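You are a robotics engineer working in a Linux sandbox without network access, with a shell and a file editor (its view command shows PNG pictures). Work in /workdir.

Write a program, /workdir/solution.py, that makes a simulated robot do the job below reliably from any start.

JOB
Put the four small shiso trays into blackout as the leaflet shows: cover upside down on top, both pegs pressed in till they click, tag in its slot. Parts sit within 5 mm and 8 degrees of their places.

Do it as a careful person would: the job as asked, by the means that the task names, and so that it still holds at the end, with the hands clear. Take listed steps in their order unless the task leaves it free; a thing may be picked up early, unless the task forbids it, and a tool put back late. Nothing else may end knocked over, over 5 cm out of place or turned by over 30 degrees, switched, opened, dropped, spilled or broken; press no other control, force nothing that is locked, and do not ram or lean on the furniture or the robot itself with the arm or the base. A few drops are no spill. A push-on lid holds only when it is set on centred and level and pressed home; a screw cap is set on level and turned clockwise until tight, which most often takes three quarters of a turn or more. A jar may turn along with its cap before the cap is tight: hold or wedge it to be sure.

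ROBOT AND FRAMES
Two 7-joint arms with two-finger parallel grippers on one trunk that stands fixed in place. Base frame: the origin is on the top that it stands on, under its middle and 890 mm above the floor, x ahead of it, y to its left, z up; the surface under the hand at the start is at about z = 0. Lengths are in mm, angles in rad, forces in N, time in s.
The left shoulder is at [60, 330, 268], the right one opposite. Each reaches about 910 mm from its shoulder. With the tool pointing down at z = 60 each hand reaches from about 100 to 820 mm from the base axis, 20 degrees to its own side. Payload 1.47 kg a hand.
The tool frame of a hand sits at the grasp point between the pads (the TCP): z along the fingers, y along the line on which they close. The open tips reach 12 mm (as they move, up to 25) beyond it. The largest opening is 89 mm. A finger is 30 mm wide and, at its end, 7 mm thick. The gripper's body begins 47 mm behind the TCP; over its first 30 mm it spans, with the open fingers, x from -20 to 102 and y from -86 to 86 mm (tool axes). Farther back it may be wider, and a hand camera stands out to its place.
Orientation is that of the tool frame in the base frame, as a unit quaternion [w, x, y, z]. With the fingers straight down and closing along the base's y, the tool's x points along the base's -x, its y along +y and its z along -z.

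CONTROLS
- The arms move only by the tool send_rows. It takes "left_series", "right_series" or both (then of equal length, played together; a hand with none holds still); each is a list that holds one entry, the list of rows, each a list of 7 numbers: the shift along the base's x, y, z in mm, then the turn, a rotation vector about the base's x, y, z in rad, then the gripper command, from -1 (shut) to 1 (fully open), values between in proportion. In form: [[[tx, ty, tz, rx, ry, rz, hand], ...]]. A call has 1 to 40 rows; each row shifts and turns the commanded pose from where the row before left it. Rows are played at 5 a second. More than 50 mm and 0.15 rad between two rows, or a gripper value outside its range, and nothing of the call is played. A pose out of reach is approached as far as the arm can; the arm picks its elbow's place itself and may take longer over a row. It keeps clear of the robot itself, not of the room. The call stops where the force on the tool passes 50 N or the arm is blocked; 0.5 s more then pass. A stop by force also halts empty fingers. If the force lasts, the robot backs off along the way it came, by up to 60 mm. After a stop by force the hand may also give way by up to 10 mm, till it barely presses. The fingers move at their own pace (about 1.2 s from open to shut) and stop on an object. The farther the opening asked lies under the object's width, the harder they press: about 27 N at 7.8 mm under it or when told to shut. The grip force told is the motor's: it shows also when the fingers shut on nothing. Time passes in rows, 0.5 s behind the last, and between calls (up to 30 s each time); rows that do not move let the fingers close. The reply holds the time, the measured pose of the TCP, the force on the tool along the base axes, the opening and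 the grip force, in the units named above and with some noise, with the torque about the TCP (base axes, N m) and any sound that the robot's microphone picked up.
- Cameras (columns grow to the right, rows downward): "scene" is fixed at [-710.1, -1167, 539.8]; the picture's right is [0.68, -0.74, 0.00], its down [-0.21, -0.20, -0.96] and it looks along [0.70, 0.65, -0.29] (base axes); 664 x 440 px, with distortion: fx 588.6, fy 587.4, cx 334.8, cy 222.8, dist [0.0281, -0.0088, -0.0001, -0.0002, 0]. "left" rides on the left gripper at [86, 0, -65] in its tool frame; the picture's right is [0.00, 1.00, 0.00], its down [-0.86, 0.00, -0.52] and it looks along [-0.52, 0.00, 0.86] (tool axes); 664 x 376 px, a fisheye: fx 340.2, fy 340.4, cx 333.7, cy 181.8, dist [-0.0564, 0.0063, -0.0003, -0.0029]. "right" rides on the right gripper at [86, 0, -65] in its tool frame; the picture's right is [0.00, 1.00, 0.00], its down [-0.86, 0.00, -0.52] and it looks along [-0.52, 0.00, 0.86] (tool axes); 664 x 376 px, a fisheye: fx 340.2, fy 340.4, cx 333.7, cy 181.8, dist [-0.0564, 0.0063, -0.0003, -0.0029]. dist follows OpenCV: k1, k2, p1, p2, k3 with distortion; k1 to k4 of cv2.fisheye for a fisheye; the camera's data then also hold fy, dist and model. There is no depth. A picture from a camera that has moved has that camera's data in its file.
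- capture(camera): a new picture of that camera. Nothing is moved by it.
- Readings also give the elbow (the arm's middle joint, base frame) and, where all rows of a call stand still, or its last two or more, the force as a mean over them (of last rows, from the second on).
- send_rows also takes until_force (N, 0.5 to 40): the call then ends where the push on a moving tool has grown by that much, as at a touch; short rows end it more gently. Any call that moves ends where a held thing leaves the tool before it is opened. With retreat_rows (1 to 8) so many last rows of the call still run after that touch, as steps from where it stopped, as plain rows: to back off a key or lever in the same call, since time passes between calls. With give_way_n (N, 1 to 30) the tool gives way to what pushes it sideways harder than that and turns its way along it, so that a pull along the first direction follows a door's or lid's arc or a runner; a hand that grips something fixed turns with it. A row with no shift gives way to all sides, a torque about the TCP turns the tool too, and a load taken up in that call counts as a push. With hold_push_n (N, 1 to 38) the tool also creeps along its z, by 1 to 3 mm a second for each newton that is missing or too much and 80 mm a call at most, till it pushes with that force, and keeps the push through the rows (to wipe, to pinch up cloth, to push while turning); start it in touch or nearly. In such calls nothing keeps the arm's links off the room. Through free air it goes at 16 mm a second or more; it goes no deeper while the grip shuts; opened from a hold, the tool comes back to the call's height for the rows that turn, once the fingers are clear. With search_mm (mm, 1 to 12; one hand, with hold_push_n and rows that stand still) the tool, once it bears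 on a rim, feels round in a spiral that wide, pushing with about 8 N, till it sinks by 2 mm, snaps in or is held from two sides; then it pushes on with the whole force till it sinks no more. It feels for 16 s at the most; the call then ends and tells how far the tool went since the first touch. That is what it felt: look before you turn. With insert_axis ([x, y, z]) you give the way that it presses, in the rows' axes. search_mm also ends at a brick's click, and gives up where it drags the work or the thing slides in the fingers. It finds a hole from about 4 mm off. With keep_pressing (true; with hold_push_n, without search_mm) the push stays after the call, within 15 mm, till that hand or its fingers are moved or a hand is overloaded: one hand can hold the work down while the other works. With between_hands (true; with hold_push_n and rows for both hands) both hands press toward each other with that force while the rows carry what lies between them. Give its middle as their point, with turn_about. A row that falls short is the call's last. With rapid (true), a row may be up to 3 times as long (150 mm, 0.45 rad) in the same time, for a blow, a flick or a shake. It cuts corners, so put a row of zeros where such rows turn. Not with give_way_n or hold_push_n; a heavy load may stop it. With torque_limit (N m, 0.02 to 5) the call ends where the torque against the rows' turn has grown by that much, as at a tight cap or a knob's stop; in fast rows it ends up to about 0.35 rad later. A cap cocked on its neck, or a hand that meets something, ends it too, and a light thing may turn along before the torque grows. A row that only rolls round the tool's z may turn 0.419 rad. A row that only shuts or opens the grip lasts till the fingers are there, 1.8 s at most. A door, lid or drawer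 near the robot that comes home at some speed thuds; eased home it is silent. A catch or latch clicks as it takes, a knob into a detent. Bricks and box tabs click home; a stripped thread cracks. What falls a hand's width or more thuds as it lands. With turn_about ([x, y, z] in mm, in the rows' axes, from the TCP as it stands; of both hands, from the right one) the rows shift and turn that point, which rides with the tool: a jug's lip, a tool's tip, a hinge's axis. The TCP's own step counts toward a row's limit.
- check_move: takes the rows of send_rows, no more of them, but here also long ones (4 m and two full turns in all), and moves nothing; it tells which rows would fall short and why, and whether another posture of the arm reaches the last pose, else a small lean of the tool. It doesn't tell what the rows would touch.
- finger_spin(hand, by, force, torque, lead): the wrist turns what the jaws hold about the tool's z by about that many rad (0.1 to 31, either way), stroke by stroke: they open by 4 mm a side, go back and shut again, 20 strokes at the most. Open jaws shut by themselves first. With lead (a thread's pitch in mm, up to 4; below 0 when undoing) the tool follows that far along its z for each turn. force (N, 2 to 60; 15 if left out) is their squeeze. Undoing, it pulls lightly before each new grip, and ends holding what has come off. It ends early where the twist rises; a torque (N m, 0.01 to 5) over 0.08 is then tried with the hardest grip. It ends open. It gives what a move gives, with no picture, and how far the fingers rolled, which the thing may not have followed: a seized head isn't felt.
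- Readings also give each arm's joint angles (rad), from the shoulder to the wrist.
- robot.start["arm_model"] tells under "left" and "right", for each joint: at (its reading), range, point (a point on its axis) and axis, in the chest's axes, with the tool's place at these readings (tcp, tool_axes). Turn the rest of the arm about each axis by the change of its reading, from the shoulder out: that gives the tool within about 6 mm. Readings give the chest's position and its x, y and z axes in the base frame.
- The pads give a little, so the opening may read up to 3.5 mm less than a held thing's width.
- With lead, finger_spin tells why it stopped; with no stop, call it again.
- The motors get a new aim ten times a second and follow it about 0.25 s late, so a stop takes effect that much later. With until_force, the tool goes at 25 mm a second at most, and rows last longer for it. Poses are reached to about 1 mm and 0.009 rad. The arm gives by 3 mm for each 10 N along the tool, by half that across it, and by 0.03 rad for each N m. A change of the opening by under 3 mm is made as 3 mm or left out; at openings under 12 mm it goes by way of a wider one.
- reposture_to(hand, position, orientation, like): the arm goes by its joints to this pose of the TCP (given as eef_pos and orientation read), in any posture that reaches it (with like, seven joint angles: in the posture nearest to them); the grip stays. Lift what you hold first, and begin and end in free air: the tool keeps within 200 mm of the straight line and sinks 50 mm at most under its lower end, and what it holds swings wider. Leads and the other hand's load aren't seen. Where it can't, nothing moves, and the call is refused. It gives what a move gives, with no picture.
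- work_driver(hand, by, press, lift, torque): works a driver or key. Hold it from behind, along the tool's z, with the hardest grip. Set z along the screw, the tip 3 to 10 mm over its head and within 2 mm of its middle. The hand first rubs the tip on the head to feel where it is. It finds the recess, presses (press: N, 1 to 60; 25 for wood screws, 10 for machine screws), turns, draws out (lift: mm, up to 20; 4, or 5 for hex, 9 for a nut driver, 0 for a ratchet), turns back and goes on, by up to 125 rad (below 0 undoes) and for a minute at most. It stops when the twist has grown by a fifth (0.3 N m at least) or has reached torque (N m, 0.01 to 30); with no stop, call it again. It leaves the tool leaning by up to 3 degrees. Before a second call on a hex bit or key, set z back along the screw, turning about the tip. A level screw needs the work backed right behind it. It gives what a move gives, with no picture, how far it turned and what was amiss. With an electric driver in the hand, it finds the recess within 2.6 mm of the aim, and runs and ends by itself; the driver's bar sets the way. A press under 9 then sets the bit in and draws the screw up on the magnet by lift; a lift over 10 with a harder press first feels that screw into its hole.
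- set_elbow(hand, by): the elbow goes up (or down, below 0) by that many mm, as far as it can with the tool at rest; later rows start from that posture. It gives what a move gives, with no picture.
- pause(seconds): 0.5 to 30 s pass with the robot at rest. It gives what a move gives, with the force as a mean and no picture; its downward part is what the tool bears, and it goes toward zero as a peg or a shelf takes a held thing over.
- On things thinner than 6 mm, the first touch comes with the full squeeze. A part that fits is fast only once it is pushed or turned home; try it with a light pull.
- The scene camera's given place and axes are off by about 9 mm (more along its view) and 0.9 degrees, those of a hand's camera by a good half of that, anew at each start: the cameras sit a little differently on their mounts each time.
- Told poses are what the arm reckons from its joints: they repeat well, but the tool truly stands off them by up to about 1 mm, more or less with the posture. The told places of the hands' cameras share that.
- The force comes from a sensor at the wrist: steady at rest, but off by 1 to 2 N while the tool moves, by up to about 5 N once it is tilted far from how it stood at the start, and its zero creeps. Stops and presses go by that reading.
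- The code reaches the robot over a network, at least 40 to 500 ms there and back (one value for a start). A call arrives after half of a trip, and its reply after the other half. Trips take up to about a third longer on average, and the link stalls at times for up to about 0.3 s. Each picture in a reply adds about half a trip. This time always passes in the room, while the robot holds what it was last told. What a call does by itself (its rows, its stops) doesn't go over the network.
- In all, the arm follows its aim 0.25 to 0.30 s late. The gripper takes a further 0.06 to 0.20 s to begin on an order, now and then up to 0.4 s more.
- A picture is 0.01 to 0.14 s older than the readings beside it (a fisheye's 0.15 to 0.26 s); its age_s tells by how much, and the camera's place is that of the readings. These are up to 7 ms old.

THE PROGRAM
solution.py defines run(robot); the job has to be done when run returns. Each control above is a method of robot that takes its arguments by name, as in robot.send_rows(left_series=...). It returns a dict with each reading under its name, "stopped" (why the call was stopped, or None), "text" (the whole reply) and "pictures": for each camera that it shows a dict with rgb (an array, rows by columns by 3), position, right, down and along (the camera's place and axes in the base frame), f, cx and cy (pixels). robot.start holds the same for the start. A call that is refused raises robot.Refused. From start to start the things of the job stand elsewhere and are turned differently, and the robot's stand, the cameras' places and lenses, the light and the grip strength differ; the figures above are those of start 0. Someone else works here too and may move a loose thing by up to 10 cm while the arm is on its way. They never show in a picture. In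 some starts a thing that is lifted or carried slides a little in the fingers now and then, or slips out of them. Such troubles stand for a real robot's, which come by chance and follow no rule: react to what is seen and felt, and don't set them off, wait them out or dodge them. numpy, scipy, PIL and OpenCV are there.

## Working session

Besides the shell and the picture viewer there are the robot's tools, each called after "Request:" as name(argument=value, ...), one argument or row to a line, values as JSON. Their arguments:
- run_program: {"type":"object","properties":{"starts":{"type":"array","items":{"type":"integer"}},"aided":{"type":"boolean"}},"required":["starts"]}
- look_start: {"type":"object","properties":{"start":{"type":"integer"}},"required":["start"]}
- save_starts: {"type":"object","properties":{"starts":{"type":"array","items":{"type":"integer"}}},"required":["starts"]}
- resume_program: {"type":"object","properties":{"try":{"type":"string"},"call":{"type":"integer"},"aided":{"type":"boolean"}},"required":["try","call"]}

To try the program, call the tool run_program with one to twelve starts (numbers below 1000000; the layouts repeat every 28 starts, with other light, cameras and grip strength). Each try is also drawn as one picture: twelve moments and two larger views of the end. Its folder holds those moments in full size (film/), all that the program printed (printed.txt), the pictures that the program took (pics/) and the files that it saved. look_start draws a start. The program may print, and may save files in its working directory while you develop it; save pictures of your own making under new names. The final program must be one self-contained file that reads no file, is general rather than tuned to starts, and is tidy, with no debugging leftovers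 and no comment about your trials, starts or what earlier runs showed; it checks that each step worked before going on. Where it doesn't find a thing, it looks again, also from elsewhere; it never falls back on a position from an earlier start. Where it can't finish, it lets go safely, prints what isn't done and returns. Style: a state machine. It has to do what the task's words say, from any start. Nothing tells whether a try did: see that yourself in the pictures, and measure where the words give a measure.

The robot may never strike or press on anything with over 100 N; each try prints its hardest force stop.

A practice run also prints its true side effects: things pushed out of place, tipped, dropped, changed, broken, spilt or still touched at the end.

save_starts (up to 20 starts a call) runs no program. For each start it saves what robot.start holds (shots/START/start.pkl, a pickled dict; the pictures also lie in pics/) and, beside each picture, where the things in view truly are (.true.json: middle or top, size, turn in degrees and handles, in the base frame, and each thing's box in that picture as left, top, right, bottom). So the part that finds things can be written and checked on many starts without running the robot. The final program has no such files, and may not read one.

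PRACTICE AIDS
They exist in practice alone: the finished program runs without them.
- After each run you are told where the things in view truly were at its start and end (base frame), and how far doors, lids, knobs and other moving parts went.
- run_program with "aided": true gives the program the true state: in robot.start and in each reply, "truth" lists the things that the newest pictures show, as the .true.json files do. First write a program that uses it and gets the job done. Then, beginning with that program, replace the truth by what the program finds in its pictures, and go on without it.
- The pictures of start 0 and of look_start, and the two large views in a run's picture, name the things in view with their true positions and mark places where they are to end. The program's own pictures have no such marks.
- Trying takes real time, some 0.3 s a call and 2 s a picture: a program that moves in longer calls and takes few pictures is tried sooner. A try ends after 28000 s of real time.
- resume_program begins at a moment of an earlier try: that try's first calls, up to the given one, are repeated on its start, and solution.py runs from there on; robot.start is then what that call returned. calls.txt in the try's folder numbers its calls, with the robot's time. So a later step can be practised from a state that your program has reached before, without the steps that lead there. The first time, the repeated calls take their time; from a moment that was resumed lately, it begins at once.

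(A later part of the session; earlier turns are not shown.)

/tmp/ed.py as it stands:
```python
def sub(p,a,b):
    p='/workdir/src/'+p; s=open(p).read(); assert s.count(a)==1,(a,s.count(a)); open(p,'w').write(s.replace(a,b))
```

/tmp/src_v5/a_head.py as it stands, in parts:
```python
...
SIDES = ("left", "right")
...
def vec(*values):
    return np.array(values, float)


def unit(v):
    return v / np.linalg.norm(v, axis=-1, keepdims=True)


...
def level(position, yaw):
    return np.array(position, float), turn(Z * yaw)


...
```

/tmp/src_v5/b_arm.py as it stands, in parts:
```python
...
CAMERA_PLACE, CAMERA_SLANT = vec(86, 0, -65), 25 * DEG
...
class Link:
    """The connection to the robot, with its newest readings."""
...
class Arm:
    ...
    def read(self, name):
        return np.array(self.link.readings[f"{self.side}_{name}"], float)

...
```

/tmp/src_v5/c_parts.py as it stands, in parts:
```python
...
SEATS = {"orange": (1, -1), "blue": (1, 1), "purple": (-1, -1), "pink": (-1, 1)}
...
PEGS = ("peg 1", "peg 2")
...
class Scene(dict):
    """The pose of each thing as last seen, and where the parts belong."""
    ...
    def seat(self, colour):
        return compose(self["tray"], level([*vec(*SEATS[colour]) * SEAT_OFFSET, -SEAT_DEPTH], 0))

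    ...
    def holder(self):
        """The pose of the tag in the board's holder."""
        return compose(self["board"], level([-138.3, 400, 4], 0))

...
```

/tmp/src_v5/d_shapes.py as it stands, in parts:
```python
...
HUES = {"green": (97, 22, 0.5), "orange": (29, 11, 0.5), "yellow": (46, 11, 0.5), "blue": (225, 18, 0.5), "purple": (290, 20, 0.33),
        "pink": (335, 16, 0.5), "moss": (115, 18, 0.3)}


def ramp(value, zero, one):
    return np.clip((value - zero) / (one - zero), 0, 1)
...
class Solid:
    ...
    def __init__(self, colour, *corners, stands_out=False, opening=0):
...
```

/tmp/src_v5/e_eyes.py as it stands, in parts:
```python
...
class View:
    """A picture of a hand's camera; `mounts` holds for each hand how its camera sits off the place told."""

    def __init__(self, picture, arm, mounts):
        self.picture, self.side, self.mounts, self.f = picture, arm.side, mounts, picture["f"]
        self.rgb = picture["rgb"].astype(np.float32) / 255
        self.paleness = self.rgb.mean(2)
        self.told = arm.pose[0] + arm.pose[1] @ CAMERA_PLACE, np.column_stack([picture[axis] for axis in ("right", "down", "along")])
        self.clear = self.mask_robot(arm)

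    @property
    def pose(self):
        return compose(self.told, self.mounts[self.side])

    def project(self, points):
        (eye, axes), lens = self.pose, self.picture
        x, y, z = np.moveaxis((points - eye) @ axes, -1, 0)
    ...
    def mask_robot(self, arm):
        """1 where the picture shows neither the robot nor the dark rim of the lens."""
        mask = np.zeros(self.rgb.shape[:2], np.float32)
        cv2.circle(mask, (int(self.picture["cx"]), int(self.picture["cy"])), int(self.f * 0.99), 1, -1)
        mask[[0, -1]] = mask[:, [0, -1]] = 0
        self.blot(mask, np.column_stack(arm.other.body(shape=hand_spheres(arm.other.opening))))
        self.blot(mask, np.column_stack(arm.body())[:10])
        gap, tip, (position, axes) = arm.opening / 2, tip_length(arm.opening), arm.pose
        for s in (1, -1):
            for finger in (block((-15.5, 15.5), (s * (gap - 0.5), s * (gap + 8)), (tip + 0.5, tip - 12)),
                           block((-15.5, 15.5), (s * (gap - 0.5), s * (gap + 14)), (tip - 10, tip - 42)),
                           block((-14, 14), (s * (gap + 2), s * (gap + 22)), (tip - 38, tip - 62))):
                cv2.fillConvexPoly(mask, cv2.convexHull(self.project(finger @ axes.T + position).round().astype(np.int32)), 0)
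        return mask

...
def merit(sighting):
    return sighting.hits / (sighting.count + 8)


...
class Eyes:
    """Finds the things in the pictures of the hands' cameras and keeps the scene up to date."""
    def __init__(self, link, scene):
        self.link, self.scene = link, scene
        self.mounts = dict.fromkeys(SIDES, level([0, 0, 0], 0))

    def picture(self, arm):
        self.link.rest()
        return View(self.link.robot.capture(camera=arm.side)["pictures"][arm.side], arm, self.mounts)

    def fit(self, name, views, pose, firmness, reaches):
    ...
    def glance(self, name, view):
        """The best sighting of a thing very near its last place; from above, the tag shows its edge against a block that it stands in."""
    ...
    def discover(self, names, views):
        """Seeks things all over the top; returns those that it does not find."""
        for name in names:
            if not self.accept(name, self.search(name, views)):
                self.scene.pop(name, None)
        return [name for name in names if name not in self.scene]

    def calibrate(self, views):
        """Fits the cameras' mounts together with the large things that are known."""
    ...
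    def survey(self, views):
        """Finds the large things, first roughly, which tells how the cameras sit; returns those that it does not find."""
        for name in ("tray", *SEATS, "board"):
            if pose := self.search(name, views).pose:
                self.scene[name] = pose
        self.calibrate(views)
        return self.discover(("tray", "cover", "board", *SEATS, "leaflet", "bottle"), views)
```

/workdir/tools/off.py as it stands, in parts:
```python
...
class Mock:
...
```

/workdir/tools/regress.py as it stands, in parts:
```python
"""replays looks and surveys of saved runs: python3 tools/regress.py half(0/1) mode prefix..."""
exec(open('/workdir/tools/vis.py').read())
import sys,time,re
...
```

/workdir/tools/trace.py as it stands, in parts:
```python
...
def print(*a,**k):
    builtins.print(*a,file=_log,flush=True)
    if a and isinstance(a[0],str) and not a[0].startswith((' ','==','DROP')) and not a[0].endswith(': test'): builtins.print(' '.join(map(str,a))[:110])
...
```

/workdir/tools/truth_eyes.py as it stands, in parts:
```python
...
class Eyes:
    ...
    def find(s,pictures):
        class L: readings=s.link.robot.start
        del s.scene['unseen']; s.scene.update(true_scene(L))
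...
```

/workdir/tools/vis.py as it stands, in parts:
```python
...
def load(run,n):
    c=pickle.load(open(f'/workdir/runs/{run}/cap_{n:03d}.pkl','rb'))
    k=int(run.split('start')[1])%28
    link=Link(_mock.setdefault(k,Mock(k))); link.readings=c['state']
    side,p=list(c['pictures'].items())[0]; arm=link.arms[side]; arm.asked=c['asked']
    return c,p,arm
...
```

```bash
cd /workdir; python3 - <<'E'
exec(open('/tmp/ed.py').read())
sub('e_eyes.py','''    def __init__(self, picture, arm, mounts):
        self.picture, self.side, self.mounts, self.f = picture, arm.side, mounts, picture["f"]
        self.rgb = picture["rgb"].astype(np.float32) / 255
        self.paleness = self.rgb.mean(2)
''','''    def __init__(self, picture, arm, mounts, gains=1):
        self.picture, self.side, self.mounts, self.f = picture, arm.side, mounts, picture["f"]
        self.develop(gains)
''')
sub('e_eyes.py','''        self.clear = self.mask_robot(arm)

''','''        self.clear = self.mask_robot(arm)

    def develop(self, gains):
        """Scales the picture's red, green and blue."""
        self.rgb = np.minimum(self.picture["rgb"] * np.float32(gains / 255), 1)
        self.paleness = self.rgb.mean(2)

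''')
sub('e_eyes.py','''        self.mounts = dict.fromkeys(SIDES, level([0, 0, 0], 0))
''','''        self.mounts, self.gains = dict.fromkeys(SIDES, level([0, 0, 0], 0)), dict.fromkeys(SIDES, 1)
''')
sub('e_eyes.py','''["pictures"][arm.side], arm, self.mounts)
''','''["pictures"][arm.side], arm, self.mounts, self.gains[arm.side])

    def balance(self, views):
        """Takes out each camera's colour cast, judged by the palest pixels of its views, which show the white board."""
        for side in {view.side for view in views}:
            pixels = np.vstack([view.picture["rgb"][::4, ::4].reshape(-1, 3) for view in views if view.side == side])
            white = np.median(pixels[pixels.min(1) >= np.percentile(pixels.min(1), 85)], 0) + 1
            self.gains[side] = BOARD_TINT * white[1] / white
        for view in views:
            view.develop(self.gains[view.side])
''')
sub('e_eyes.py','''returns those that it does not find."""
        for name in ("tray", *SEATS, "board"):''','''returns those that it does not find."""
        self.balance(views)
        for name in ("tray", *SEATS, "board"):''')
sub('d_shapes.py','''"moss": (115, 18, 0.3)}
''','''"moss": (115, 18, 0.3)}
# Red, green and blue of the white board in the light for which these hues hold.
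BOARD_TINT = vec(1.03, 1, 0.96)
''')
E
sed -i 's/View(r\[.pictures.\]\[arm.side\],arm,s.mounts)/View(r["pictures"][arm.side],arm,s.mounts,s.gains[arm.side])/' tools/trace_eyes.py; grep -n "View(" tools/trace_eyes.py
cat > /tmp/t188.py <<'E'
exec(open('/workdir/tools/vis.py').read())
import sys,types
bal=int(sys.argv[1]); run=sys.argv[2]
if not bal: Eyes.balance=lambda s,v:None
link=Link(Mock(188%28))
def view(f,e):
    d=json.load(open(f)); side='left' if 'left' in f else 'right'
    d['rgb']=np.array(Image.open(f.replace('.json','.png')).convert('RGB'))
    r,dn,al=(np.array(d[k]) for k in('right','down','along'))
    y=r; x=-0.857*dn-0.515*al; z=-0.515*dn+0.857*al
    A=np.column_stack([unit(x),y,unit(z)]); P=np.array(d['position'])-A@CAMERA_PLACE
    far=lambda **k:(np.array([[0,0,5000.]]),np.array([1.]))
    arm=types.SimpleNamespace(side=side,pose=(P,A),opening=89 if int(f.split('/')[-1][:3])<135 else 45,body=far,other=types.SimpleNamespace(body=far,opening=89))
    return View(d,arm,e.mounts,e.gains[side])
fs=sorted(glob.glob(f'/workdir/runs/{run}/pics/*.json'))[3:]
e=Eyes(link,Scene(unseen=level([0,0,0],0)))
M={}; oa=e.accept
def accept(name,seen): M[name]=round(merit(seen),2); return oa(name,seen)
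e.accept=accept
V=[view(f,e) for f in fs[:9]]
print(bal,e.survey(V),e.gains,V[0].rgb.dtype); del e.scene['unseen']; e.scene['tag']=e.scene.holder()
V+=[view(f,e) for f in fs[9:15]]; e.calibrate(V); e.discover(PEGS,V); print(M)
for c in SEATS: e.scene[c]=e.scene.seat(c)
for f in fs[26:33]:
    v=view(f,e); print(f[-14:],{n:(round(merit(s:=e.glance(n,v)),2),s.count) for n in ('tray',*SEATS,'cover',*PEGS)})
    if '255' in f: Image.fromarray((v.rgb*255).astype(np.uint8)).save(f'/tmp/bal{bal}.png')
E
(python3 /tmp/t188.py 0 079_start188 > /tmp/a0 2>&1 & python3 /tmp/t188.py 1 079_start188 > /tmp/a1 2>&1; wait); cat /tmp/a0 /tmp/a1 | sed 's/np.float64//g'
```

```text
9:    return View(r["pictures"][arm.side],arm,s.mounts,s.gains[arm.side])
0 ['leaflet'] {'left': 1, 'right': 1} float32
{'tray': (0.81), 'cover': (0.81), 'board': (0.55), 'orange': (0.65), 'blue': (0.74), 'purple': (0.71), 'pink': (0.84), 'leaflet': (0.39), 'bottle': (0.73), 'peg 1': (0.66), 'peg 2': (0.79)}
248_right.json {'tray': ((0.89), 175), 'orange': ((0.73), 83), 'blue': ((0.75), 79), 'purple': ((0.0), 239), 'pink': ((0.74), 245), 'cover': ((0.61), 88), 'peg 1': ((0.0), 0), 'peg 2': ((0.0), 0)}
255_right.json {'tray': ((0.77), 232), 'orange': ((0.71), 172), 'blue': ((0.84), 180), 'purple': ((0.0), 223), 'pink': ((0.69), 140), 'cover': ((0.61), 81), 'peg 1': ((0.0), 0), 'peg 2': ((0.0), 0)}
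/270_left.json {'tray': ((0.9), 196), 'orange': ((0.79), 39), 'blue': ((0.74), 39), 'purple': ((0.72), 107), 'pink': ((0.75), 41), 'cover': ((0.33), 70), 'peg 1': ((0.71), 31), 'peg 2': ((0.67), 20)}
284_right.json {'tray': ((0.6), 246), 'orange': ((0.7), 146), 'blue': ((0.68), 105), 'purple': ((0.0), 118), 'pink': ((0.53), 71), 'cover': ((0.59), 113), 'peg 1': ((0.0), 0), 'peg 2': ((0.0), 0)}
290_right.json {'tray': ((0.55), 234), 'orange': ((0.62), 40), 'blue': ((0.57), 78), 'purple': ((0.0), 116), 'pink': ((0.57), 135), 'cover': ((0.0), 0), 'peg 1': ((0.0), 0), 'peg 2': ((0.15), 14)}
297_right.json {'tray': ((0.68), 195), 'orange': ((0.62), 136), 'blue': ((0.67), 54), 'purple': ((0.0), 143), 'pink': ((0.74), 74), 'cover': ((0.66), 47), 'peg 1': ((0.6), 45), 'peg 2': ((0.0), 0)}
/306_left.json {'tray': ((0.89), 154), 'orange': ((0.69), 172), 'blue': ((0.89), 93), 'purple': ((0.76), 123), 'pink': ((0.81), 179), 'cover': ((0.0), 0), 'peg 1': ((0.77), 44), 'peg 2': ((0.61), 19)}
1 [] {'left': array([1.01, 1.  , 1.04]), 'right': array([0.82, 1.  , 1.27])} float32
{'tray': (0.89), 'cover': (0.83), 'board': (0.64), 'orange': (0.85), 'blue': (0.75), 'purple': (0.77), 'pink': (0.89), 'leaflet': (0.48), 'bottle': (0.7), 'peg 1': (0.78), 'peg 2': (0.81)}
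248_right.json {'tray': ((0.85), 174), 'orange': ((0.72), 88), 'blue': ((0.84), 79), 'purple': ((0.63), 240), 'pink': ((0.71), 241), 'cover': ((0.61), 88), 'peg 1': ((0.0), 0), 'peg 2': ((0.0), 0)}
255_right.json {'tray': ((0.86), 233), 'orange': ((0.71), 173), 'blue': ((0.89), 180), 'purple': ((0.93), 223), 'pink': ((0.67), 137), 'cover': ((0.61), 81), 'peg 1': ((0.0), 0), 'peg 2': ((0.0), 0)}
/270_left.json {'tray': ((0.89), 197), 'orange': ((0.79), 38), 'blue': ((0.74), 37), 'purple': ((0.74), 106), 'pink': ((0.77), 41), 'cover': ((0.33), 70), 'peg 1': ((0.72), 31), 'peg 2': ((0.66), 21)}
284_right.json {'tray': ((0.83), 245), 'orange': ((0.72), 166), 'blue': ((0.72), 108), 'purple': ((0.61), 121), 'pink': ((0.6), 71), 'cover': ((0.62), 112), 'peg 1': ((0.0), 0), 'peg 2': ((0.0), 0)}
290_right.json {'tray': ((0.78), 235), 'orange': ((0.67), 38), 'blue': ((0.65), 80), 'purple': ((0.55), 115), 'pink': ((0.64), 136), 'cover': ((0.0), 0), 'peg 1': ((0.0), 0), 'peg 2': ((0.33), 16)}
297_right.json {'tray': ((0.78), 193), 'orange': ((0.66), 136), 'blue': ((0.78), 53), 'purple': ((0.69), 144), 'pink': ((0.77), 75), 'cover': ((0.63), 48), 'peg 1': ((0.75), 45), 'peg 2': ((0.0), 0)}
/306_left.json {'tray': ((0.88), 154), 'orange': ((0.65), 209), 'blue': ((0.89), 93), 'purple': ((0.81), 144), 'pink': ((0.82), 179), 'cover': ((0.0), 0), 'peg 1': ((0.77), 44), 'peg 2': ((0.6), 19)}
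```

```bash
cd /workdir; for r in 079_start189 069_start163 079_start181; do (python3 /tmp/t188.py 0 $r > /tmp/a0 2>&1 & python3 /tmp/t188.py 1 $r > /tmp/a1 2>&1; wait); echo $r; head -3 /tmp/a0 | sed 's/np.float64//g'; head -3 /tmp/a1 | sed 's/np.float64//g'; done; cat src/[a-y]_*.py > solution.py; cp solution.py /tmp/final_v6.py; diff /tmp/final_v5.py solution.py
```

```text
079_start189
0 [] {'left': 1, 'right': 1} float32
{'tray': (0.92), 'cover': (0.86), 'board': (0.67), 'orange': (0.87), 'blue': (0.89), 'purple': (0.83), 'pink': (0.88), 'leaflet': (0.69), 'bottle': (0.57), 'peg 1': (0.83), 'peg 2': (0.74)}
/222_left.json {'tray': ((0.58), 163), 'orange': ((0.09), 208), 'blue': ((0.0), 102), 'purple': ((0.0), 139), 'pink': ((0.0), 165), 'cover': ((0.0), 0), 'peg 1': ((0.71), 30), 'peg 2': ((0.66), 36)}
1 [] {'left': array([1.08, 1.  , 0.94]), 'right': array([1.02, 1.  , 0.96])} float32
{'tray': (0.92), 'cover': (0.86), 'board': (0.68), 'orange': (0.87), 'blue': (0.91), 'purple': (0.84), 'pink': (0.88), 'leaflet': (0.69), 'bottle': (0.65), 'peg 1': (0.81), 'peg 2': (0.72)}
/222_left.json {'tray': ((0.57), 163), 'orange': ((0.09), 211), 'blue': ((0.0), 101), 'purple': ((0.0), 139), 'pink': ((0.0), 165), 'cover': ((0.0), 0), 'peg 1': ((0.72), 30), 'peg 2': ((0.65), 36)}
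069_start163
0 [] {'left': 1, 'right': 1} float32
{'tray': (0.89), 'cover': (0.79), 'board': (0.68), 'orange': (0.84), 'blue': (0.87), 'purple': (0.83), 'pink': (0.89), 'leaflet': (0.43), 'bottle': (0.66), 'peg 1': (0.82), 'peg 2': (0.74)}
236_right.json {'tray': ((0.68), 170), 'orange': ((0.64), 89), 'blue': ((0.87), 79), 'purple': ((0.59), 227), 'pink': ((0.05), 233), 'cover': ((0.78), 94), 'peg 1': ((0.0), 0), 'peg 2': ((0.0), 0)}
1 [] {'left': array([0.97, 1.  , 1.03]), 'right': array([0.93, 1.  , 1.05])} float32
{'tray': (0.89), 'cover': (0.79), 'board': (0.68), 'orange': (0.87), 'blue': (0.88), 'purple': (0.83), 'pink': (0.89), 'leaflet': (0.43), 'bottle': (0.65), 'peg 1': (0.82), 'peg 2': (0.73)}
236_right.json {'tray': ((0.68), 170), 'orange': ((0.85), 89), 'blue': ((0.86), 79), 'purple': ((0.63), 227), 'pink': ((0.04), 237), 'cover': ((0.78), 94), 'peg 1': ((0.0), 0), 'peg 2': ((0.0), 0)}
079_start181
0 [] {'left': 1, 'right': 1} float32
{'tray': (0.83), 'cover': (0.75), 'board': (0.66), 'orange': (0.87), 'blue': (0.85), 'purple': (0.79), 'pink': (0.84), 'leaflet': (0.57), 'bottle': (0.68), 'peg 1': (0.76), 'peg 2': (0.8)}
/237_left.json {'tray': ((0.83), 242), 'orange': ((0.72), 52), 'blue': ((0.72), 70), 'purple': ((0.76), 109), 'pink': ((0.89), 202), 'cover': ((0.0), 0), 'peg 1': ((0.74), 50), 'peg 2': ((0.0), 0)}
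1 [] {'left': array([1.03, 1.  , 1.02]), 'right': array([1.03, 1.  , 0.97])} float32
{'tray': (0.83), 'cover': (0.75), 'board': (0.65), 'orange': (0.86), 'blue': (0.86), 'purple': (0.79), 'pink': (0.83), 'leaflet': (0.56), 'bottle': (0.67), 'peg 1': (0.76), 'peg 2': (0.8)}
/237_left.json {'tray': ((0.83), 242), 'orange': ((0.73), 52), 'blue': ((0.71), 70), 'purple': ((0.75), 109), 'pink': ((0.89), 202), 'cover': ((0.0), 0), 'peg 1': ((0.74), 50), 'peg 2': ((0.0), 0)}
837a838,839
> # Red, green and blue of the white board in the light for which these hues hold.
> BOARD_TINT = vec(1.03, 1, 0.96)
965c967
<     def __init__(self, picture, arm, mounts):
---
>     def __init__(self, picture, arm, mounts, gains=1):
967,968c969
<         self.rgb = picture["rgb"].astype(np.float32) / 255
<         self.paleness = self.rgb.mean(2)
---
>         self.develop(gains)
971a973,977
>     def develop(self, gains):
>         """Scales the picture's red, green and blue."""
>         self.rgb = np.minimum(self.picture["rgb"] * np.float32(gains / 255), 1)
>         self.paleness = self.rgb.mean(2)
> 
1286c1292
<         self.mounts = dict.fromkeys(SIDES, level([0, 0, 0], 0))
---
>         self.mounts, self.gains = dict.fromkeys(SIDES, level([0, 0, 0], 0)), dict.fromkeys(SIDES, 1)
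1290c1296,1305
<         return View(self.link.robot.capture(camera=arm.side)["pictures"][arm.side], arm, self.mounts)
---
>         return View(self.link.robot.capture(camera=arm.side)["pictures"][arm.side], arm, self.mounts, self.gains[arm.side])
> 
>     def balance(self, views):
>         """Takes out each camera's colour cast, judged by the palest pixels of its views, which show the white board."""
>         for side in {view.side for view in views}:
>             pixels = np.vstack([view.picture["rgb"][::4, ::4].reshape(-1, 3) for view in views if view.side == side])
>             white = np.median(pixels[pixels.min(1) >= np.percentile(pixels.min(1), 85)], 0) + 1
>             self.gains[side] = BOARD_TINT * white[1] / white
>         for view in views:
>             view.develop(self.gains[view.side])
1456a1472
>         self.balance(views)
```

Request:
run_program(
  starts=[188,190,191,192,193,194,195,196,197,198,199,200],
)

```text
start 188: the program ran to its end; ended at 781 s after 495 calls; force stops 0; side effects: none; picture: runs/080_start188/film.png
truly, at the start (base frame, mm): square watering tray middle [331.0, -80.0, 28.0], turned -90.0 degrees; small shiso tray middle [296.0, 345.0, 40.0], turned -99.0 degrees; small shiso tray middle [457.0, 189.0, 40.0], turned 76.0 degrees; small shiso tray middle [285.0, 155.0, 40.0], turned 91.0 degrees; small shiso tray middle [547.0, 331.0, 32.0], turned 91.0 degrees; square cover tray middle [321.0, -459.0, 28.0], turned -91.0 degrees; crop tag middle [187.0, 300.0, 37.0], turned -90.0 degrees; rim peg middle [187.0, 215.0, 29.0], turned -90.0 degrees; rim peg middle [174.0, 63.0, 17.0], turned -59.0 degrees; misting bottle trigger middle [269.0, 458.0, 184.0], turned to -0.0 degrees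 (shut 0.0, open 20.0); blackout leaflet middle [595.0, -100.0, 133.0], turned -90.0 degrees; misting bottle middle [239.0, 463.0, 114.0], turned 170.0 degrees; tray work board middle [325.0, -100.0, 17.0], turned -90.0 degrees
truly, at the end (base frame, mm): square watering tray middle [332.0, -80.0, 28.0], turned -90.0 degrees; square cover tray middle [342.0, -80.0, 68.0], turned 90.0 degrees; crop tag middle [210.0, -80.0, 51.0], turned 90.0 degrees; rim peg middle [341.0, -214.0, 55.0], turned -62.0 degrees; rim peg middle [341.0, 54.0, 55.0], turned 75.0 degrees; misting bottle trigger middle [269.0, 458.0, 184.0], turned to -0.0 degrees (shut 0.0, open 20.0); misting bottle middle [239.0, 463.0, 114.0], turned 170.0 degrees
truly, parts that move: misting bottle trigger turns from 0 (shut) to 20 (open) degrees: -0 at the start, -0 to -0 on the way, -0 at the end
The blackout set is complete.

start 190: the program ran to its end; ended at 823 s after 508 calls; force stops 0; side effects: none; picture: runs/080_start190/film.png
truly, at the start (base frame, mm): square watering tray middle [331.0, -180.0, 28.0], turned -90.0 degrees; small shiso tray middle [291.0, 243.0, 40.0], turned 177.0 degrees; small shiso tray middle [423.0, 55.0, 40.0], turned 0.0 degrees; small shiso tray middle [285.0, 55.0, 40.0], turned 91.0 degrees; small shiso tray middle [478.0, 192.0, 40.0], turned -162.0 degrees; square cover tray middle [288.0, -493.0, 28.0], turned -167.0 degrees; crop tag middle [187.0, 200.0, 37.0], turned -90.0 degrees; rim peg middle [180.0, -52.0, 17.0], turned -63.0 degrees; rim peg middle [200.0, 26.0, 17.0], turned -91.0 degrees; misting bottle trigger middle [269.0, 358.0, 184.0], turned to -0.0 degrees (shut 0.0, open 20.0); tray work board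 middle [325.0, -200.0, 17.0], turned -90.0 degrees; blackout leaflet middle [604.0, -201.0, 133.0], turned -90.0 degrees; misting bottle middle [239.0, 363.0, 114.0], turned 170.0 degrees
truly, at the end (base frame, mm): square watering tray middle [331.0, -180.0, 28.0], turned -90.0 degrees; square cover tray middle [340.0, -181.0, 68.0], turned 91.0 degrees; crop tag middle [209.0, -181.0, 51.0], turned 90.0 degrees; rim peg middle [339.0, -46.0, 54.0], turned 82.0 degrees; rim peg middle [341.0, -314.0, 54.0], turned -97.0 degrees
truly, parts that move: misting bottle trigger turns from 0 (shut) to 20 (open) degrees: -0 at the start, -0 to -0 on the way, -0 at the end
The blackout set is complete.

start 191: the program ran to its end; ended at 714 s after 440 calls; force stops 0; side effects: none; picture: runs/080_start191/film.png
truly, at the start (base frame, mm): square watering tray middle [326.0, -77.0, 28.0], turned -90.0 degrees; small shiso tray middle [281.0, 298.0, 40.0], turned -91.0 degrees; small shiso tray middle [418.0, 158.0, 40.0], turned 0.0 degrees; small shiso tray middle [280.0, 158.0, 40.0], turned 91.0 degrees; small shiso tray middle [458.0, 373.0, 38.0], turned -172.0 degrees; square cover tray middle [307.0, -500.0, 28.0], turned -173.0 degrees; crop tag middle [183.0, 304.0, 37.0], turned -90.0 degrees; rim peg middle [131.0, 63.0, 9.0], turned 12.0 degrees; rim peg middle [182.0, 111.0, 17.0], turned -47.0 degrees; blackout leaflet middle [595.0, -100.0, 133.0], turned -90.0 degrees; misting bottle trigger middle [269.0, 458.0, 184.0], turned to -0.0 degrees (shut 0.0, open 20.0); tray work board middle [319.0, -97.0, 17.0], turned -90.0 degrees; misting bottle middle [239.0, 463.0, 114.0], turned 170.0 degrees
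truly, at the end (base frame, mm): square watering tray middle [327.0, -76.0, 28.0], turned -90.0 degrees; square cover tray middle [336.0, -76.0, 68.0], turned -90.0 degrees; crop tag middle [204.0, -76.0, 51.0], turned 90.0 degrees; rim peg middle [336.0, 58.0, 54.0], turned -3.0 degrees; rim peg middle [335.0, -210.0, 55.0], turned -83.0 degrees; misting bottle middle [239.0, 463.0, 114.0], turned 170.0 degrees
truly, parts that move: misting bottle trigger turns from 0 (shut) to 20 (open) degrees: -0 at the start, -0 to -0 on the way, -0 at the end
The blackout set is complete.

start 192: the program ran to its end; ended at 856 s after 509 calls; force stops 0; side effects: none; picture: runs/080_start192/film.png
truly, at the start (base frame, mm): square watering tray middle [331.0, -180.0, 28.0], turned -90.0 degrees; small shiso tray middle [285.0, 195.0, 40.0], turned -91.0 degrees; small shiso tray middle [423.0, 55.0, 40.0], turned 0.0 degrees; small shiso tray middle [296.0, 42.0, 40.0], turned -172.0 degrees; small shiso tray middle [450.0, 254.0, 40.0], turned 140.0 degrees; square cover tray middle [338.0, -572.0, 28.0], turned -79.0 degrees; crop tag middle [187.0, 200.0, 37.0], turned -90.0 degrees; rim peg middle [181.0, 19.0, 17.0], turned -143.0 degrees; rim peg middle [178.0, -194.0, 17.0], turned 36.0 degrees; misting bottle trigger middle [269.0, 358.0, 184.0], turned to -0.0 degrees (shut 0.0, open 20.0); blackout leaflet middle [601.0, -215.0, 133.0], turned -91.0 degrees; tray work board middle [325.0, -200.0, 17.0], turned -90.0 degrees; misting bottle middle [239.0, 363.0, 114.0], turned 170.0 degrees
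truly, at the end (base frame, mm): square watering tray middle [332.0, -179.0, 28.0], turned -90.0 degrees; small shiso tray middle [396.0, -124.0, 46.0], turned -90.0 degrees; small shiso tray middle [287.0, -124.0, 46.0], turned 0.0 degrees; small shiso tray middle [395.0, -234.0, 46.0], turned -180.0 degrees; small shiso tray middle [286.0, -234.0, 46.0], turned -180.0 degrees; square cover tray middle [341.0, -179.0, 68.0], turned 90.0 degrees; crop tag middle [209.0, -180.0, 51.0], turned 90.0 degrees; rim peg middle [341.0, -313.0, 55.0], turned -84.0 degrees; rim peg middle [341.0, -45.0, 54.0], turned 115.0 degrees
truly, parts that move: misting bottle trigger turns from 0 (shut) to 20 (open) degrees: -0 at the start, -0 to -0 on the way, -0 at the end
seat_pot: stopped in row 5 (left hand): the held thing left the tool; the commanded pose is now the measured one
seat_pot: stopped in row 6 (right hand): the held thing left the tool; the commanded pose is now the measured one
The blackout set is complete.

start 193: the program ran to its end; ended at 992 s after 470 calls; force stops 0; side effects: none; picture: runs/080_start193/film.png
truly, at the start (base frame, mm): square watering tray middle [331.0, 220.0, 28.0], turned -90.0 degrees; small shiso tray middle [285.0, 595.0, 40.0], turned -91.0 degrees; small shiso tray middle [426.0, 441.0, 40.0], turned -97.0 degrees; small shiso tray middle [285.0, 455.0, 40.0], turned 91.0 degrees; small shiso tray middle [452.0, 610.0, 40.0], turned -56.0 degrees; square cover tray middle [247.0, -114.0, 28.0], turned -170.0 degrees; crop tag middle [187.0, 600.0, 37.0], turned -90.0 degrees; rim peg middle [187.0, 515.0, 29.0], turned -90.0 degrees; rim peg middle [187.0, 455.0, 29.0], turned -90.0 degrees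; misting bottle trigger middle [269.0, 758.0, 184.0], turned to -0.0 degrees (shut 0.0, open 20.0); misting bottle middle [239.0, 763.0, 114.0], turned 170.0 degrees; blackout leaflet middle [595.0, 200.0, 133.0], turned -90.0 degrees; tray work board middle [325.0, 200.0, 17.0], turned -90.0 degrees
truly, at the end (base frame, mm): square watering tray middle [333.0, 220.0, 28.0], turned -90.0 degrees; square cover tray middle [342.0, 221.0, 68.0], turned 90.0 degrees; crop tag middle [210.0, 219.0, 51.0], turned -89.0 degrees; rim peg middle [341.0, 355.0, 54.0], turned -87.0 degrees; misting bottle middle [239.0, 763.0, 114.0], turned 170.0 degrees; tray work board middle [325.0, 200.0, 17.0], turned -90.0 degrees; blackout leaflet middle [595.0, 200.0, 133.0], turned -90.0 degrees
truly, parts that move: misting bottle trigger turns from 0 (shut) to 20 (open) degrees: -0 at the start, -0 to -0 on the way, -0 at the end
seat_pot: the fingers missed orange, 0 mm apart
place_tag: no way to take tag
place_tag: no way to take tag
place_tag: no way to take tag
place_tag: no way to take tag
place_tag: no way to take tag
place_tag: no way to take tag
place_tag: no way to take tag
place_tag: no way to take tag
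Not done: tag

start 194: the program ran to its end; ended at 941 s after 522 calls; force stops 0; side effects: none; picture: runs/080_start194/film.png
truly, at the start (base frame, mm): square watering tray middle [273.0, -150.0, 28.0], turned 177.0 degrees; small shiso tray middle [283.0, 250.0, 40.0], turned -91.0 degrees; small shiso tray middle [422.0, 110.0, 40.0], turned 0.0 degrees; small shiso tray middle [284.0, 110.0, 40.0], turned 91.0 degrees; small shiso tray middle [459.0, 275.0, 40.0], turned -149.0 degrees; square cover tray middle [327.0, -539.0, 28.0], turned -8.0 degrees; crop tag middle [185.0, 255.0, 37.0], turned -90.0 degrees; rim peg middle [191.0, 52.0, 17.0], turned -117.0 degrees; rim peg middle [209.0, 166.0, 17.0], turned -17.0 degrees; misting bottle trigger middle [269.0, 458.0, 184.0], turned to -0.0 degrees (shut 0.0, open 20.0); misting bottle middle [239.0, 463.0, 114.0], turned 170.0 degrees; blackout leaflet middle [595.0, -100.0, 133.0], turned -90.0 degrees; tray work board middle [324.0, -145.0, 17.0], turned -90.0 degrees
truly, at the end (base frame, mm): square watering tray middle [272.0, -138.0, 28.0], turned -178.0 degrees; square cover tray middle [272.0, -147.0, 68.0], turned -178.0 degrees; crop tag middle [267.0, -15.0, 51.0], turned 2.0 degrees; rim peg middle [138.0, -152.0, 54.0], turned -168.0 degrees; rim peg middle [406.0, -141.0, 54.0], turned 13.0 degrees; misting bottle trigger middle [269.0, 458.0, 184.0], turned to -0.0 degrees (shut 0.0, open 20.0); misting bottle middle [239.0, 463.0, 114.0], turned 170.0 degrees
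truly, parts that move: misting bottle trigger turns from 0 (shut) to 20 (open) degrees: -0 at the start, -0 to -0 on the way, -0 at the end
seat_pot: stopped in row 5 (left hand): the held thing left the tool; the commanded pose is now the measured one
lay_cover: stopped in row 10 (right hand): the held thing left the tool; the commanded pose is now the measured one
The blackout set is complete.

start 195: the program ran to its end; ended at 969 s after 439 calls; force stops 0; side effects: none; picture: runs/080_start195/film.png
truly, at the start (base frame, mm): square watering tray middle [331.0, -130.0, 28.0], turned -90.0 degrees; small shiso tray middle [285.0, 245.0, 40.0], turned -91.0 degrees; small shiso tray middle [463.0, 135.0, 40.0], turned -2.0 degrees; small shiso tray middle [285.0, 105.0, 40.0], turned 91.0 degrees; small shiso tray middle [492.0, 277.0, 39.0], turned -155.0 degrees; square cover tray middle [309.0, -434.0, 28.0], turned 179.0 degrees; crop tag middle [187.0, 250.0, 37.0], turned -90.0 degrees; rim peg middle [190.0, 63.0, 17.0], turned -107.0 degrees; rim peg middle [219.0, 107.0, 17.0], turned -22.0 degrees; blackout leaflet middle [595.0, -150.0, 133.0], turned -90.0 degrees; misting bottle trigger middle [269.0, 408.0, 184.0], turned to -0.0 degrees (shut 0.0, open 20.0); misting bottle middle [239.0, 413.0, 114.0], turned 170.0 degrees; tray work board middle [325.0, -150.0, 17.0], turned -90.0 degrees
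truly, at the end (base frame, mm): square watering tray middle [333.0, -126.0, 28.0], turned -89.0 degrees; small shiso tray middle [286.0, -72.0, 46.0], turned 0.0 degrees; small shiso tray middle [397.0, -181.0, 46.0], turned 91.0 degrees; small shiso tray middle [286.0, -181.0, 46.0], turned -179.0 degrees; square cover tray middle [341.0, -126.0, 68.0], turned -89.0 degrees; crop tag middle [187.0, 250.0, 37.0], turned -90.0 degrees; rim peg middle [676.0, -366.0, 18.0], turned -62.0 degrees; rim peg middle [343.0, -260.0, 55.0], turned -100.0 degrees; blackout leaflet middle [595.0, -148.0, 133.0], turned -90.0 degrees; misting bottle trigger middle [269.0, 408.0, 184.0], turned to -0.0 degrees (shut 0.0, open 20.0); misting bottle middle [239.0, 413.0, 114.0], turned 170.0 degrees
truly, parts that move: misting bottle trigger turns from 0 (shut) to 20 (open) degrees: -0 at the start, -0 to -0 on the way, -0 at the end
peg_to_tray: stopped (right hand): the held thing left the tool; the commanded pose is now the measured one
place_peg: no way to take peg 1
place_peg: no way to take peg 1
place_peg: no way to take peg 1
place_peg: no way to take peg 1
Not done: peg 1, tag

start 196: the program ran to its end; ended at 802 s after 480 calls; force stops 0; side effects: none; picture: runs/080_start196/film.png
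truly, at the start (base frame, mm): square watering tray middle [326.0, -191.0, 28.0], turned -90.0 degrees; small shiso tray middle [280.0, 184.0, 40.0], turned -91.0 degrees; small shiso tray middle [418.0, 44.0, 40.0], turned 0.0 degrees; small shiso tray middle [280.0, 44.0, 40.0], turned 91.0 degrees; small shiso tray middle [479.0, 182.0, 40.0], turned 108.0 degrees; square cover tray middle [295.0, -588.0, 28.0], turned -157.0 degrees; crop tag middle [182.0, 189.0, 37.0], turned -90.0 degrees; rim peg middle [185.0, -7.0, 17.0], turned 174.0 degrees; rim peg middle [209.0, 110.0, 17.0], turned -83.0 degrees; blackout leaflet middle [595.0, -203.0, 133.0], turned -91.0 degrees; misting bottle trigger middle [269.0, 358.0, 184.0], turned to -0.0 degrees (shut 0.0, open 20.0); tray work board middle [319.0, -211.0, 17.0], turned -90.0 degrees; misting bottle middle [239.0, 363.0, 114.0], turned 170.0 degrees
truly, at the end (base frame, mm): square watering tray middle [327.0, -191.0, 28.0], turned -90.0 degrees; square cover tray middle [336.0, -190.0, 68.0], turned 89.0 degrees; crop tag middle [204.0, -189.0, 51.0], turned -90.0 degrees; rim peg middle [336.0, -57.0, 54.0], turned 80.0 degrees; rim peg middle [334.0, -325.0, 55.0], turned -64.0 degrees
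truly, parts that move: misting bottle trigger turns from 0 (shut) to 20 (open) degrees: -0 at the start, -0 to -0 on the way, -0 at the end
seat_pot: the fingers missed pink, 0 mm apart
The blackout set is complete.

start 197: the program ran to its end; ended at 1157 s after 658 calls; force stops 0; side effects: none; picture: runs/080_start197/film.png
truly, at the start (base frame, mm): square watering tray middle [331.0, -180.0, 28.0], turned -90.0 degrees; small shiso tray middle [285.0, 195.0, 40.0], turned -91.0 degrees; small shiso tray middle [423.0, 55.0, 40.0], turned 0.0 degrees; small shiso tray middle [285.0, 55.0, 40.0], turned 91.0 degrees; small shiso tray middle [499.0, 314.0, 32.0], turned 169.0 degrees; square cover tray middle [284.0, -564.0, 28.0], turned -22.0 degrees; crop tag middle [187.0, 200.0, 37.0], turned -90.0 degrees; rim peg middle [171.0, 19.0, 17.0], turned 17.0 degrees; rim peg middle [185.0, 145.0, 17.0], turned 152.0 degrees; misting bottle trigger middle [269.0, 358.0, 184.0], turned to -0.0 degrees (shut 0.0, open 20.0); misting bottle middle [239.0, 363.0, 114.0], turned 170.0 degrees; blackout leaflet middle [595.0, -200.0, 133.0], turned -90.0 degrees; tray work board middle [325.0, -200.0, 17.0], turned -90.0 degrees
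truly, at the end (base frame, mm): square watering tray middle [333.0, -180.0, 28.0], turned -90.0 degrees; square cover tray middle [342.0, -180.0, 68.0], turned 90.0 degrees; crop tag middle [210.0, -180.0, 51.0], turned 90.0 degrees; rim peg middle [342.0, -46.0, 54.0], turned 93.0 degrees; rim peg middle [341.0, -314.0, 54.0], turned 159.0 degrees
truly, parts that move: misting bottle trigger turns from 0 (shut) to 20 (open) degrees: -0 at the start, -0 to -0 on the way, -0 at the end
seat_pot: stopped in row 5 (right hand): the held thing left the tool; the commanded pose is now the measured one
peg_to_tray: stopped (right hand): the held thing left the tool; the commanded pose is now the measured one
peg_to_tray: stopped (right hand): the held thing left the tool; the commanded pose is now the measured one
shift_part: stopped (right hand): the held thing left the tool; the commanded pose is now the measured one
The blackout set is complete.

start 198: the program ran to its end; ended at 969 s after 479 calls; force stops 0; side effects: none; picture: runs/080_start198/film.png
truly, at the start (base frame, mm): square watering tray middle [325.0, -123.0, 28.0], turned -91.0 degrees; small shiso tray middle [342.0, 289.0, 40.0], turned 4.0 degrees; small shiso tray middle [420.0, 111.0, 40.0], turned -1.0 degrees; small shiso tray middle [282.0, 113.0, 40.0], turned 90.0 degrees; small shiso tray middle [501.0, 285.0, 38.0], turned 14.0 degrees; square cover tray middle [369.0, -530.0, 28.0], turned -180.0 degrees; crop tag middle [186.0, 259.0, 37.0], turned -91.0 degrees; rim peg middle [185.0, 174.0, 29.0], turned -91.0 degrees; rim peg middle [148.0, 121.0, 9.0], turned -179.0 degrees; misting bottle trigger middle [269.0, 408.0, 184.0], turned to -0.0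 degrees (shut 0.0, open 20.0); misting bottle middle [239.0, 413.0, 114.0], turned 170.0 degrees; blackout leaflet middle [595.0, -150.0, 133.0], turned -90.0 degrees; tray work board middle [318.0, -143.0, 17.0], turned -91.0 degrees
truly, at the end (base frame, mm): square watering tray middle [326.0, -123.0, 28.0], turned -91.0 degrees; square cover tray middle [335.0, -122.0, 68.0], turned -91.0 degrees; crop tag middle [204.0, -121.0, 51.0], turned 89.0 degrees; rim peg middle [333.0, -257.0, 54.0], turned 173.0 degrees; rim peg middle [337.0, 11.0, 54.0], turned 43.0 degrees; misting bottle middle [239.0, 413.0, 114.0], turned 170.0 degrees
truly, parts that move: misting bottle trigger turns from 0 (shut) to 20 (open) degrees: -0 at the start, -0 to -0 on the way, -0 at the end
shift_part: the fingers missed peg 2, 0 mm apart
The blackout set is complete.

start 199: the program ran to its end; ended at 757 s after 464 calls; force stops 0; side effects: none; picture: runs/080_start199/film.png
truly, at the start (base frame, mm): square watering tray middle [331.0, -180.0, 28.0], turned -90.0 degrees; small shiso tray middle [285.0, 215.0, 40.0], turned -76.0 degrees; small shiso tray middle [423.0, 55.0, 40.0], turned 0.0 degrees; small shiso tray middle [285.0, 55.0, 40.0], turned 91.0 degrees; small shiso tray middle [463.0, 320.0, 32.0], turned -106.0 degrees; square cover tray middle [276.0, -580.0, 28.0], turned 89.0 degrees; crop tag middle [187.0, 200.0, 37.0], turned -90.0 degrees; rim peg middle [187.0, 115.0, 29.0], turned -90.0 degrees; rim peg middle [187.0, 55.0, 29.0], turned -90.0 degrees; misting bottle trigger middle [269.0, 358.0, 184.0], turned to -0.0 degrees (shut 0.0, open 20.0); misting bottle middle [239.0, 363.0, 114.0], turned 170.0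 degrees; tray work board middle [325.0, -200.0, 17.0], turned -90.0 degrees; blackout leaflet middle [600.0, -198.0, 133.0], turned -89.0 degrees
truly, at the end (base frame, mm): square watering tray middle [332.0, -179.0, 28.0], turned -89.0 degrees; square cover tray middle [340.0, -179.0, 68.0], turned -89.0 degrees; crop tag middle [209.0, -180.0, 51.0], turned 91.0 degrees; rim peg middle [339.0, -45.0, 54.0], turned -84.0 degrees; rim peg middle [342.0, -313.0, 54.0], turned -144.0 degrees
truly, parts that move: misting bottle trigger turns from 0 (shut) to 20 (open) degrees: -0 at the start, -0 to -0 on the way, -0 at the end
seat_pot: stopped in row 6 (right hand): the held thing left the tool; the commanded pose is now the measured one
The blackout set is complete.

start 200: the program ran to its end; ended at 802 s after 469 calls; force stops 0; side effects: none; picture: runs/080_start200/film.png
truly, at the start (base frame, mm): square watering tray middle [318.0, -75.0, 28.0], turned 8.0 degrees; small shiso tray middle [350.0, 305.0, 40.0], turned 71.0 degrees; small shiso tray middle [423.0, 155.0, 40.0], turned 0.0 degrees; small shiso tray middle [285.0, 155.0, 40.0], turned 91.0 degrees; small shiso tray middle [503.0, 331.0, 37.0], turned -6.0 degrees; square cover tray middle [307.0, -485.0, 28.0], turned -161.0 degrees; crop tag middle [187.0, 300.0, 37.0], turned -90.0 degrees; rim peg middle [187.0, 215.0, 29.0], turned -90.0 degrees; rim peg middle [187.0, 117.0, 17.0], turned -106.0 degrees; misting bottle trigger middle [269.0, 458.0, 184.0], turned to -0.0 degrees (shut 0.0, open 20.0); blackout leaflet middle [595.0, -100.0, 133.0], turned -90.0 degrees; misting bottle middle [239.0, 463.0, 114.0], turned 170.0 degrees; tray work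 board middle [325.0, -100.0, 17.0], turned -90.0 degrees
truly, at the end (base frame, mm): square watering tray middle [319.0, -75.0, 28.0], turned 8.0 degrees; square cover tray middle [318.0, -66.0, 68.0], turned -172.0 degrees; crop tag middle [336.0, -196.0, 51.0], turned 8.0 degrees; rim peg middle [185.0, -85.0, 54.0], turned -170.0 degrees; rim peg middle [450.0, -47.0, 54.0], turned -105.0 degrees; misting bottle middle [239.0, 463.0, 114.0], turned 170.0 degrees
truly, parts that move: misting bottle trigger turns from 0 (shut) to 20 (open) degrees: -0 at the start, -0 to -0 on the way, -0 at the end
The blackout set is complete.
```

```bash
cd /workdir; awk '{printf "%s:%s:%s ",$1,$2,substr($4,1,4)}' runs/080_start193/calls.txt | tail -c 1500; echo; ls runs/080_start193/pics/*.png | tail -14 | xargs -n1 basename | tr '\n' ' '; python3 -c "
from PIL import Image; import glob
n=sorted(glob.glob('runs/080_start193/pics/*.png'))[-12:][:6]
im=Image.new('RGB',(1328,376*3))
for i,k in enumerate(n): im.paste(Image.open(k),(i%2*664,i//2*376))
im.save('/tmp/m193.png'); print(n)"; grep -n "def socket" -A14 src/c_parts.py; grep -n "def resting" -A32 src/c_parts.py; grep -n "def slot" -A5 src/c_parts.py;  grep -n "def prop" -A8 src/c_parts.py
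```

```text
371:730.5:send 372:733.3:send 373:734.8:send 374:736.4:send 375:737.9:send 376:739.4:send 377:741.2:send 378:742.8:send 379:744.6:send 380:746.2:send 381:748.1:send 382:749.5:paus 383:749.9:capt 384:751.7:repo 385:753.7:send 386:755.4:repo 387:757.2:repo 388:759.0:repo 389:760.7:repo 390:762.5:repo 391:763.9:paus 392:764.3:capt 393:767.6:send 394:769.2:send 395:770.8:send 396:773.1:send 397:775.3:send 398:777.2:send 399:779.4:send 400:781.4:repo 401:783.1:repo 402:784.8:repo 403:786.5:repo 404:788.2:repo 405:789.9:repo 406:791.4:repo 407:793.0:send 408:794.4:paus 409:794.9:capt 410:797.1:send 411:799.0:send 412:800.6:send 413:802.1:send 414:804.7:send 415:808.1:send 416:810.0:send 417:812.0:send 418:813.5:paus 419:813.9:capt 420:829.0:send 421:830.9:send 422:833.6:repo 423:836.1:repo 424:837.8:repo 425:839.4:repo 426:840.9:repo 427:842.8:repo 428:844.3:send 429:845.8:paus 430:846.1:capt 431:860.8:send 432:863.0:repo 433:864.4:repo 434:865.8:paus 435:866.4:capt 436:881.1:send 437:882.5:repo 438:884.3:repo 439:886.3:repo 440:887.8:send 441:889.2:paus 442:889.6:capt 443:904.2:send 444:905.6:repo 445:907.2:repo 446:908.6:repo 447:910.0:paus 448:910.4:capt 449:924.9:send 450:926.3:repo 451:928.6:repo 452:930.0:paus 453:930.5:capt 454:945.1:send 455:946.5:repo 456:947.7:repo 457:949.1:paus 458:949.5:capt 459:964.2:send 460:965.6:repo 461:967.3:repo 462:968.7:paus 463:969.2:capt 464:983.8:send 465:985.2:repo 466:986.9:repo 467:988.4:send 468:989.8:paus 469:990.3:capt 470:992.1:send 
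392_left.png 413_left.png 432_left.png 441_left.png 459_left.png 469_left.png 481_right.png 486_right.png 494_right.png 500_right.png 506_right.png 511_right.png 516_right.png 523_right.png ['runs/080_start193/pics/432_left.png', 'runs/080_start193/pics/441_left.png', 'runs/080_start193/pics/459_left.png', 'runs/080_start193/pics/469_left.png', 'runs/080_start193/pics/481_right.png', 'runs/080_start193/pics/486_right.png']
247:    def socket(self, tag):
248-        """The holder or the slot, if a tag with that pose stands in it."""
249-        places = (self.holder(), self.slot()) if stands(tag) and not self.propped(tag) else ()
250-        return next((place for place in places if np.linalg.norm(place[0] - tag[0]) < 15), None)
251-
252-    def offset(self, name, place):
253-        """Where a part is in the frame of a place, and by how much it is tilted and turned against it."""
254-        position, axes = compose(inverse(place), self[name])
255-        return position, np.arccos(np.clip(axes[2, 2], -1, 1)), bearing(axes[:, 0])
256-
257-    def seated(self, colour):
258-        position, tilt, twist = self.offset(colour, self.seat(colour))
259-        return np.abs(position).max() < 3.5 and tilt < 4 * DEG and abs(wrap(twist, 90 * DEG)) < 5 * DEG
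260-
261-    def cover_hole(self, end):
185:    def resting(self, name, pose):
186-        """The nearest pose in which a thing lies flat on the top under it, or a small one stands in its hole."""
187-        (position, axes), small = pose, kind(name) in SMALL
188-        if name == "tag" and self.propped(pose):
189-            return self.prop()
190-        if small and abs(axes[2, 2]) < 0.7:
191-            along = unit(axes[:, 2] * [1, 1, 0])
192-            floor = self.floor(name, position + along * BALANCE[kind(name)])
193-            if name == "tag" and abs(axes[2, 1]) > 0.7:
194-                up = Z * np.sign(axes[2, 1])
195-                return at_height((position, np.column_stack([np.cross(up, along), up, along])), floor + TAG_WIDTH / 2)
196-            return at_height((position, np.column_stack([Z, np.cross(along, Z), along])), floor + SMALL[kind(name)] / 2)
197-        upright = level(position, yaw_of(pose))
198-        if axes[2, 2] < 0:
199-            return at_height((position, upright[1] @ np.diag([1.0, -1.0, -1.0])), self.floor(name, position) + TOP_END.get(kind(name), 0))
200-        if name == "tag":
201-            return self.socket(pose) or at_height(upright, self.floor(name, position))
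202-        if not small:
203-            return at_height(upright, self.floor(name, position) + FOOT.get(name, 0))
204-        hole = min((place(end)[0] for place in (self.rack, self.hole) for end in (1, -1)), key=lambda hole: np.linalg.norm(hole - position))
205-        if hole[2] > 45:
206-            return level([*hole[:2], np.clip(position[2], hole[2], hole[2] + PEG_PROUD)], 0)
207-        return level([*position[:2], hole[2]], 0)
208-
209-    def middle(self, name):
210-        """Where the weight of a peg or the tag acts."""
211-        return self[name][0] + self[name][1][:, 2] * BALANCE[kind(name)]
212-
213-    def ledge(self, name):
214-        """How high a corner of the lying tag is up on the edge of another top than that under its plate; 0 for a peg."""
215-        position, axes = self[name]
216-        corners = [position + axes @ corner for corner in TAG_CORNERS if name == "tag" and lies(self[name])]
217-        return max((self.floor(name, corner) - self.floor(name, self.middle(name)) for corner in corners), default=0)
237:    def slot(self):
238-        return compose(self["tray"], level([SLOT, 0, -STEM_LENGTH], 0))
239-
240-    def prop(self):
241-        """The pose of a tag that leans on the cover, with the end of its stem caught in the slot's mouth."""
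242-        return compose(self["tray"], (vec(SLOT + 2, 0, -2.5), turn(-Y * 35 * DEG)))
240:    def prop(self):
241-        """The pose of a tag that leans on the cover, with the end of its stem caught in the slot's mouth."""
242-        return compose(self["tray"], (vec(SLOT + 2, 0, -2.5), turn(-Y * 35 * DEG)))
243-
244:    def propped(self, tag):
245-        return apart(tag, self.prop()) < 25
246-
247-    def socket(self, tag):
248-        """The holder or the slot, if a tag with that pose stands in it."""
249-        places = (self.holder(), self.slot()) if stands(tag) and not self.propped(tag) else ()
250-        return next((place for place in places if np.linalg.norm(place[0] - tag[0]) < 15), None)
251-
252-    def offset(self, name, place):
```

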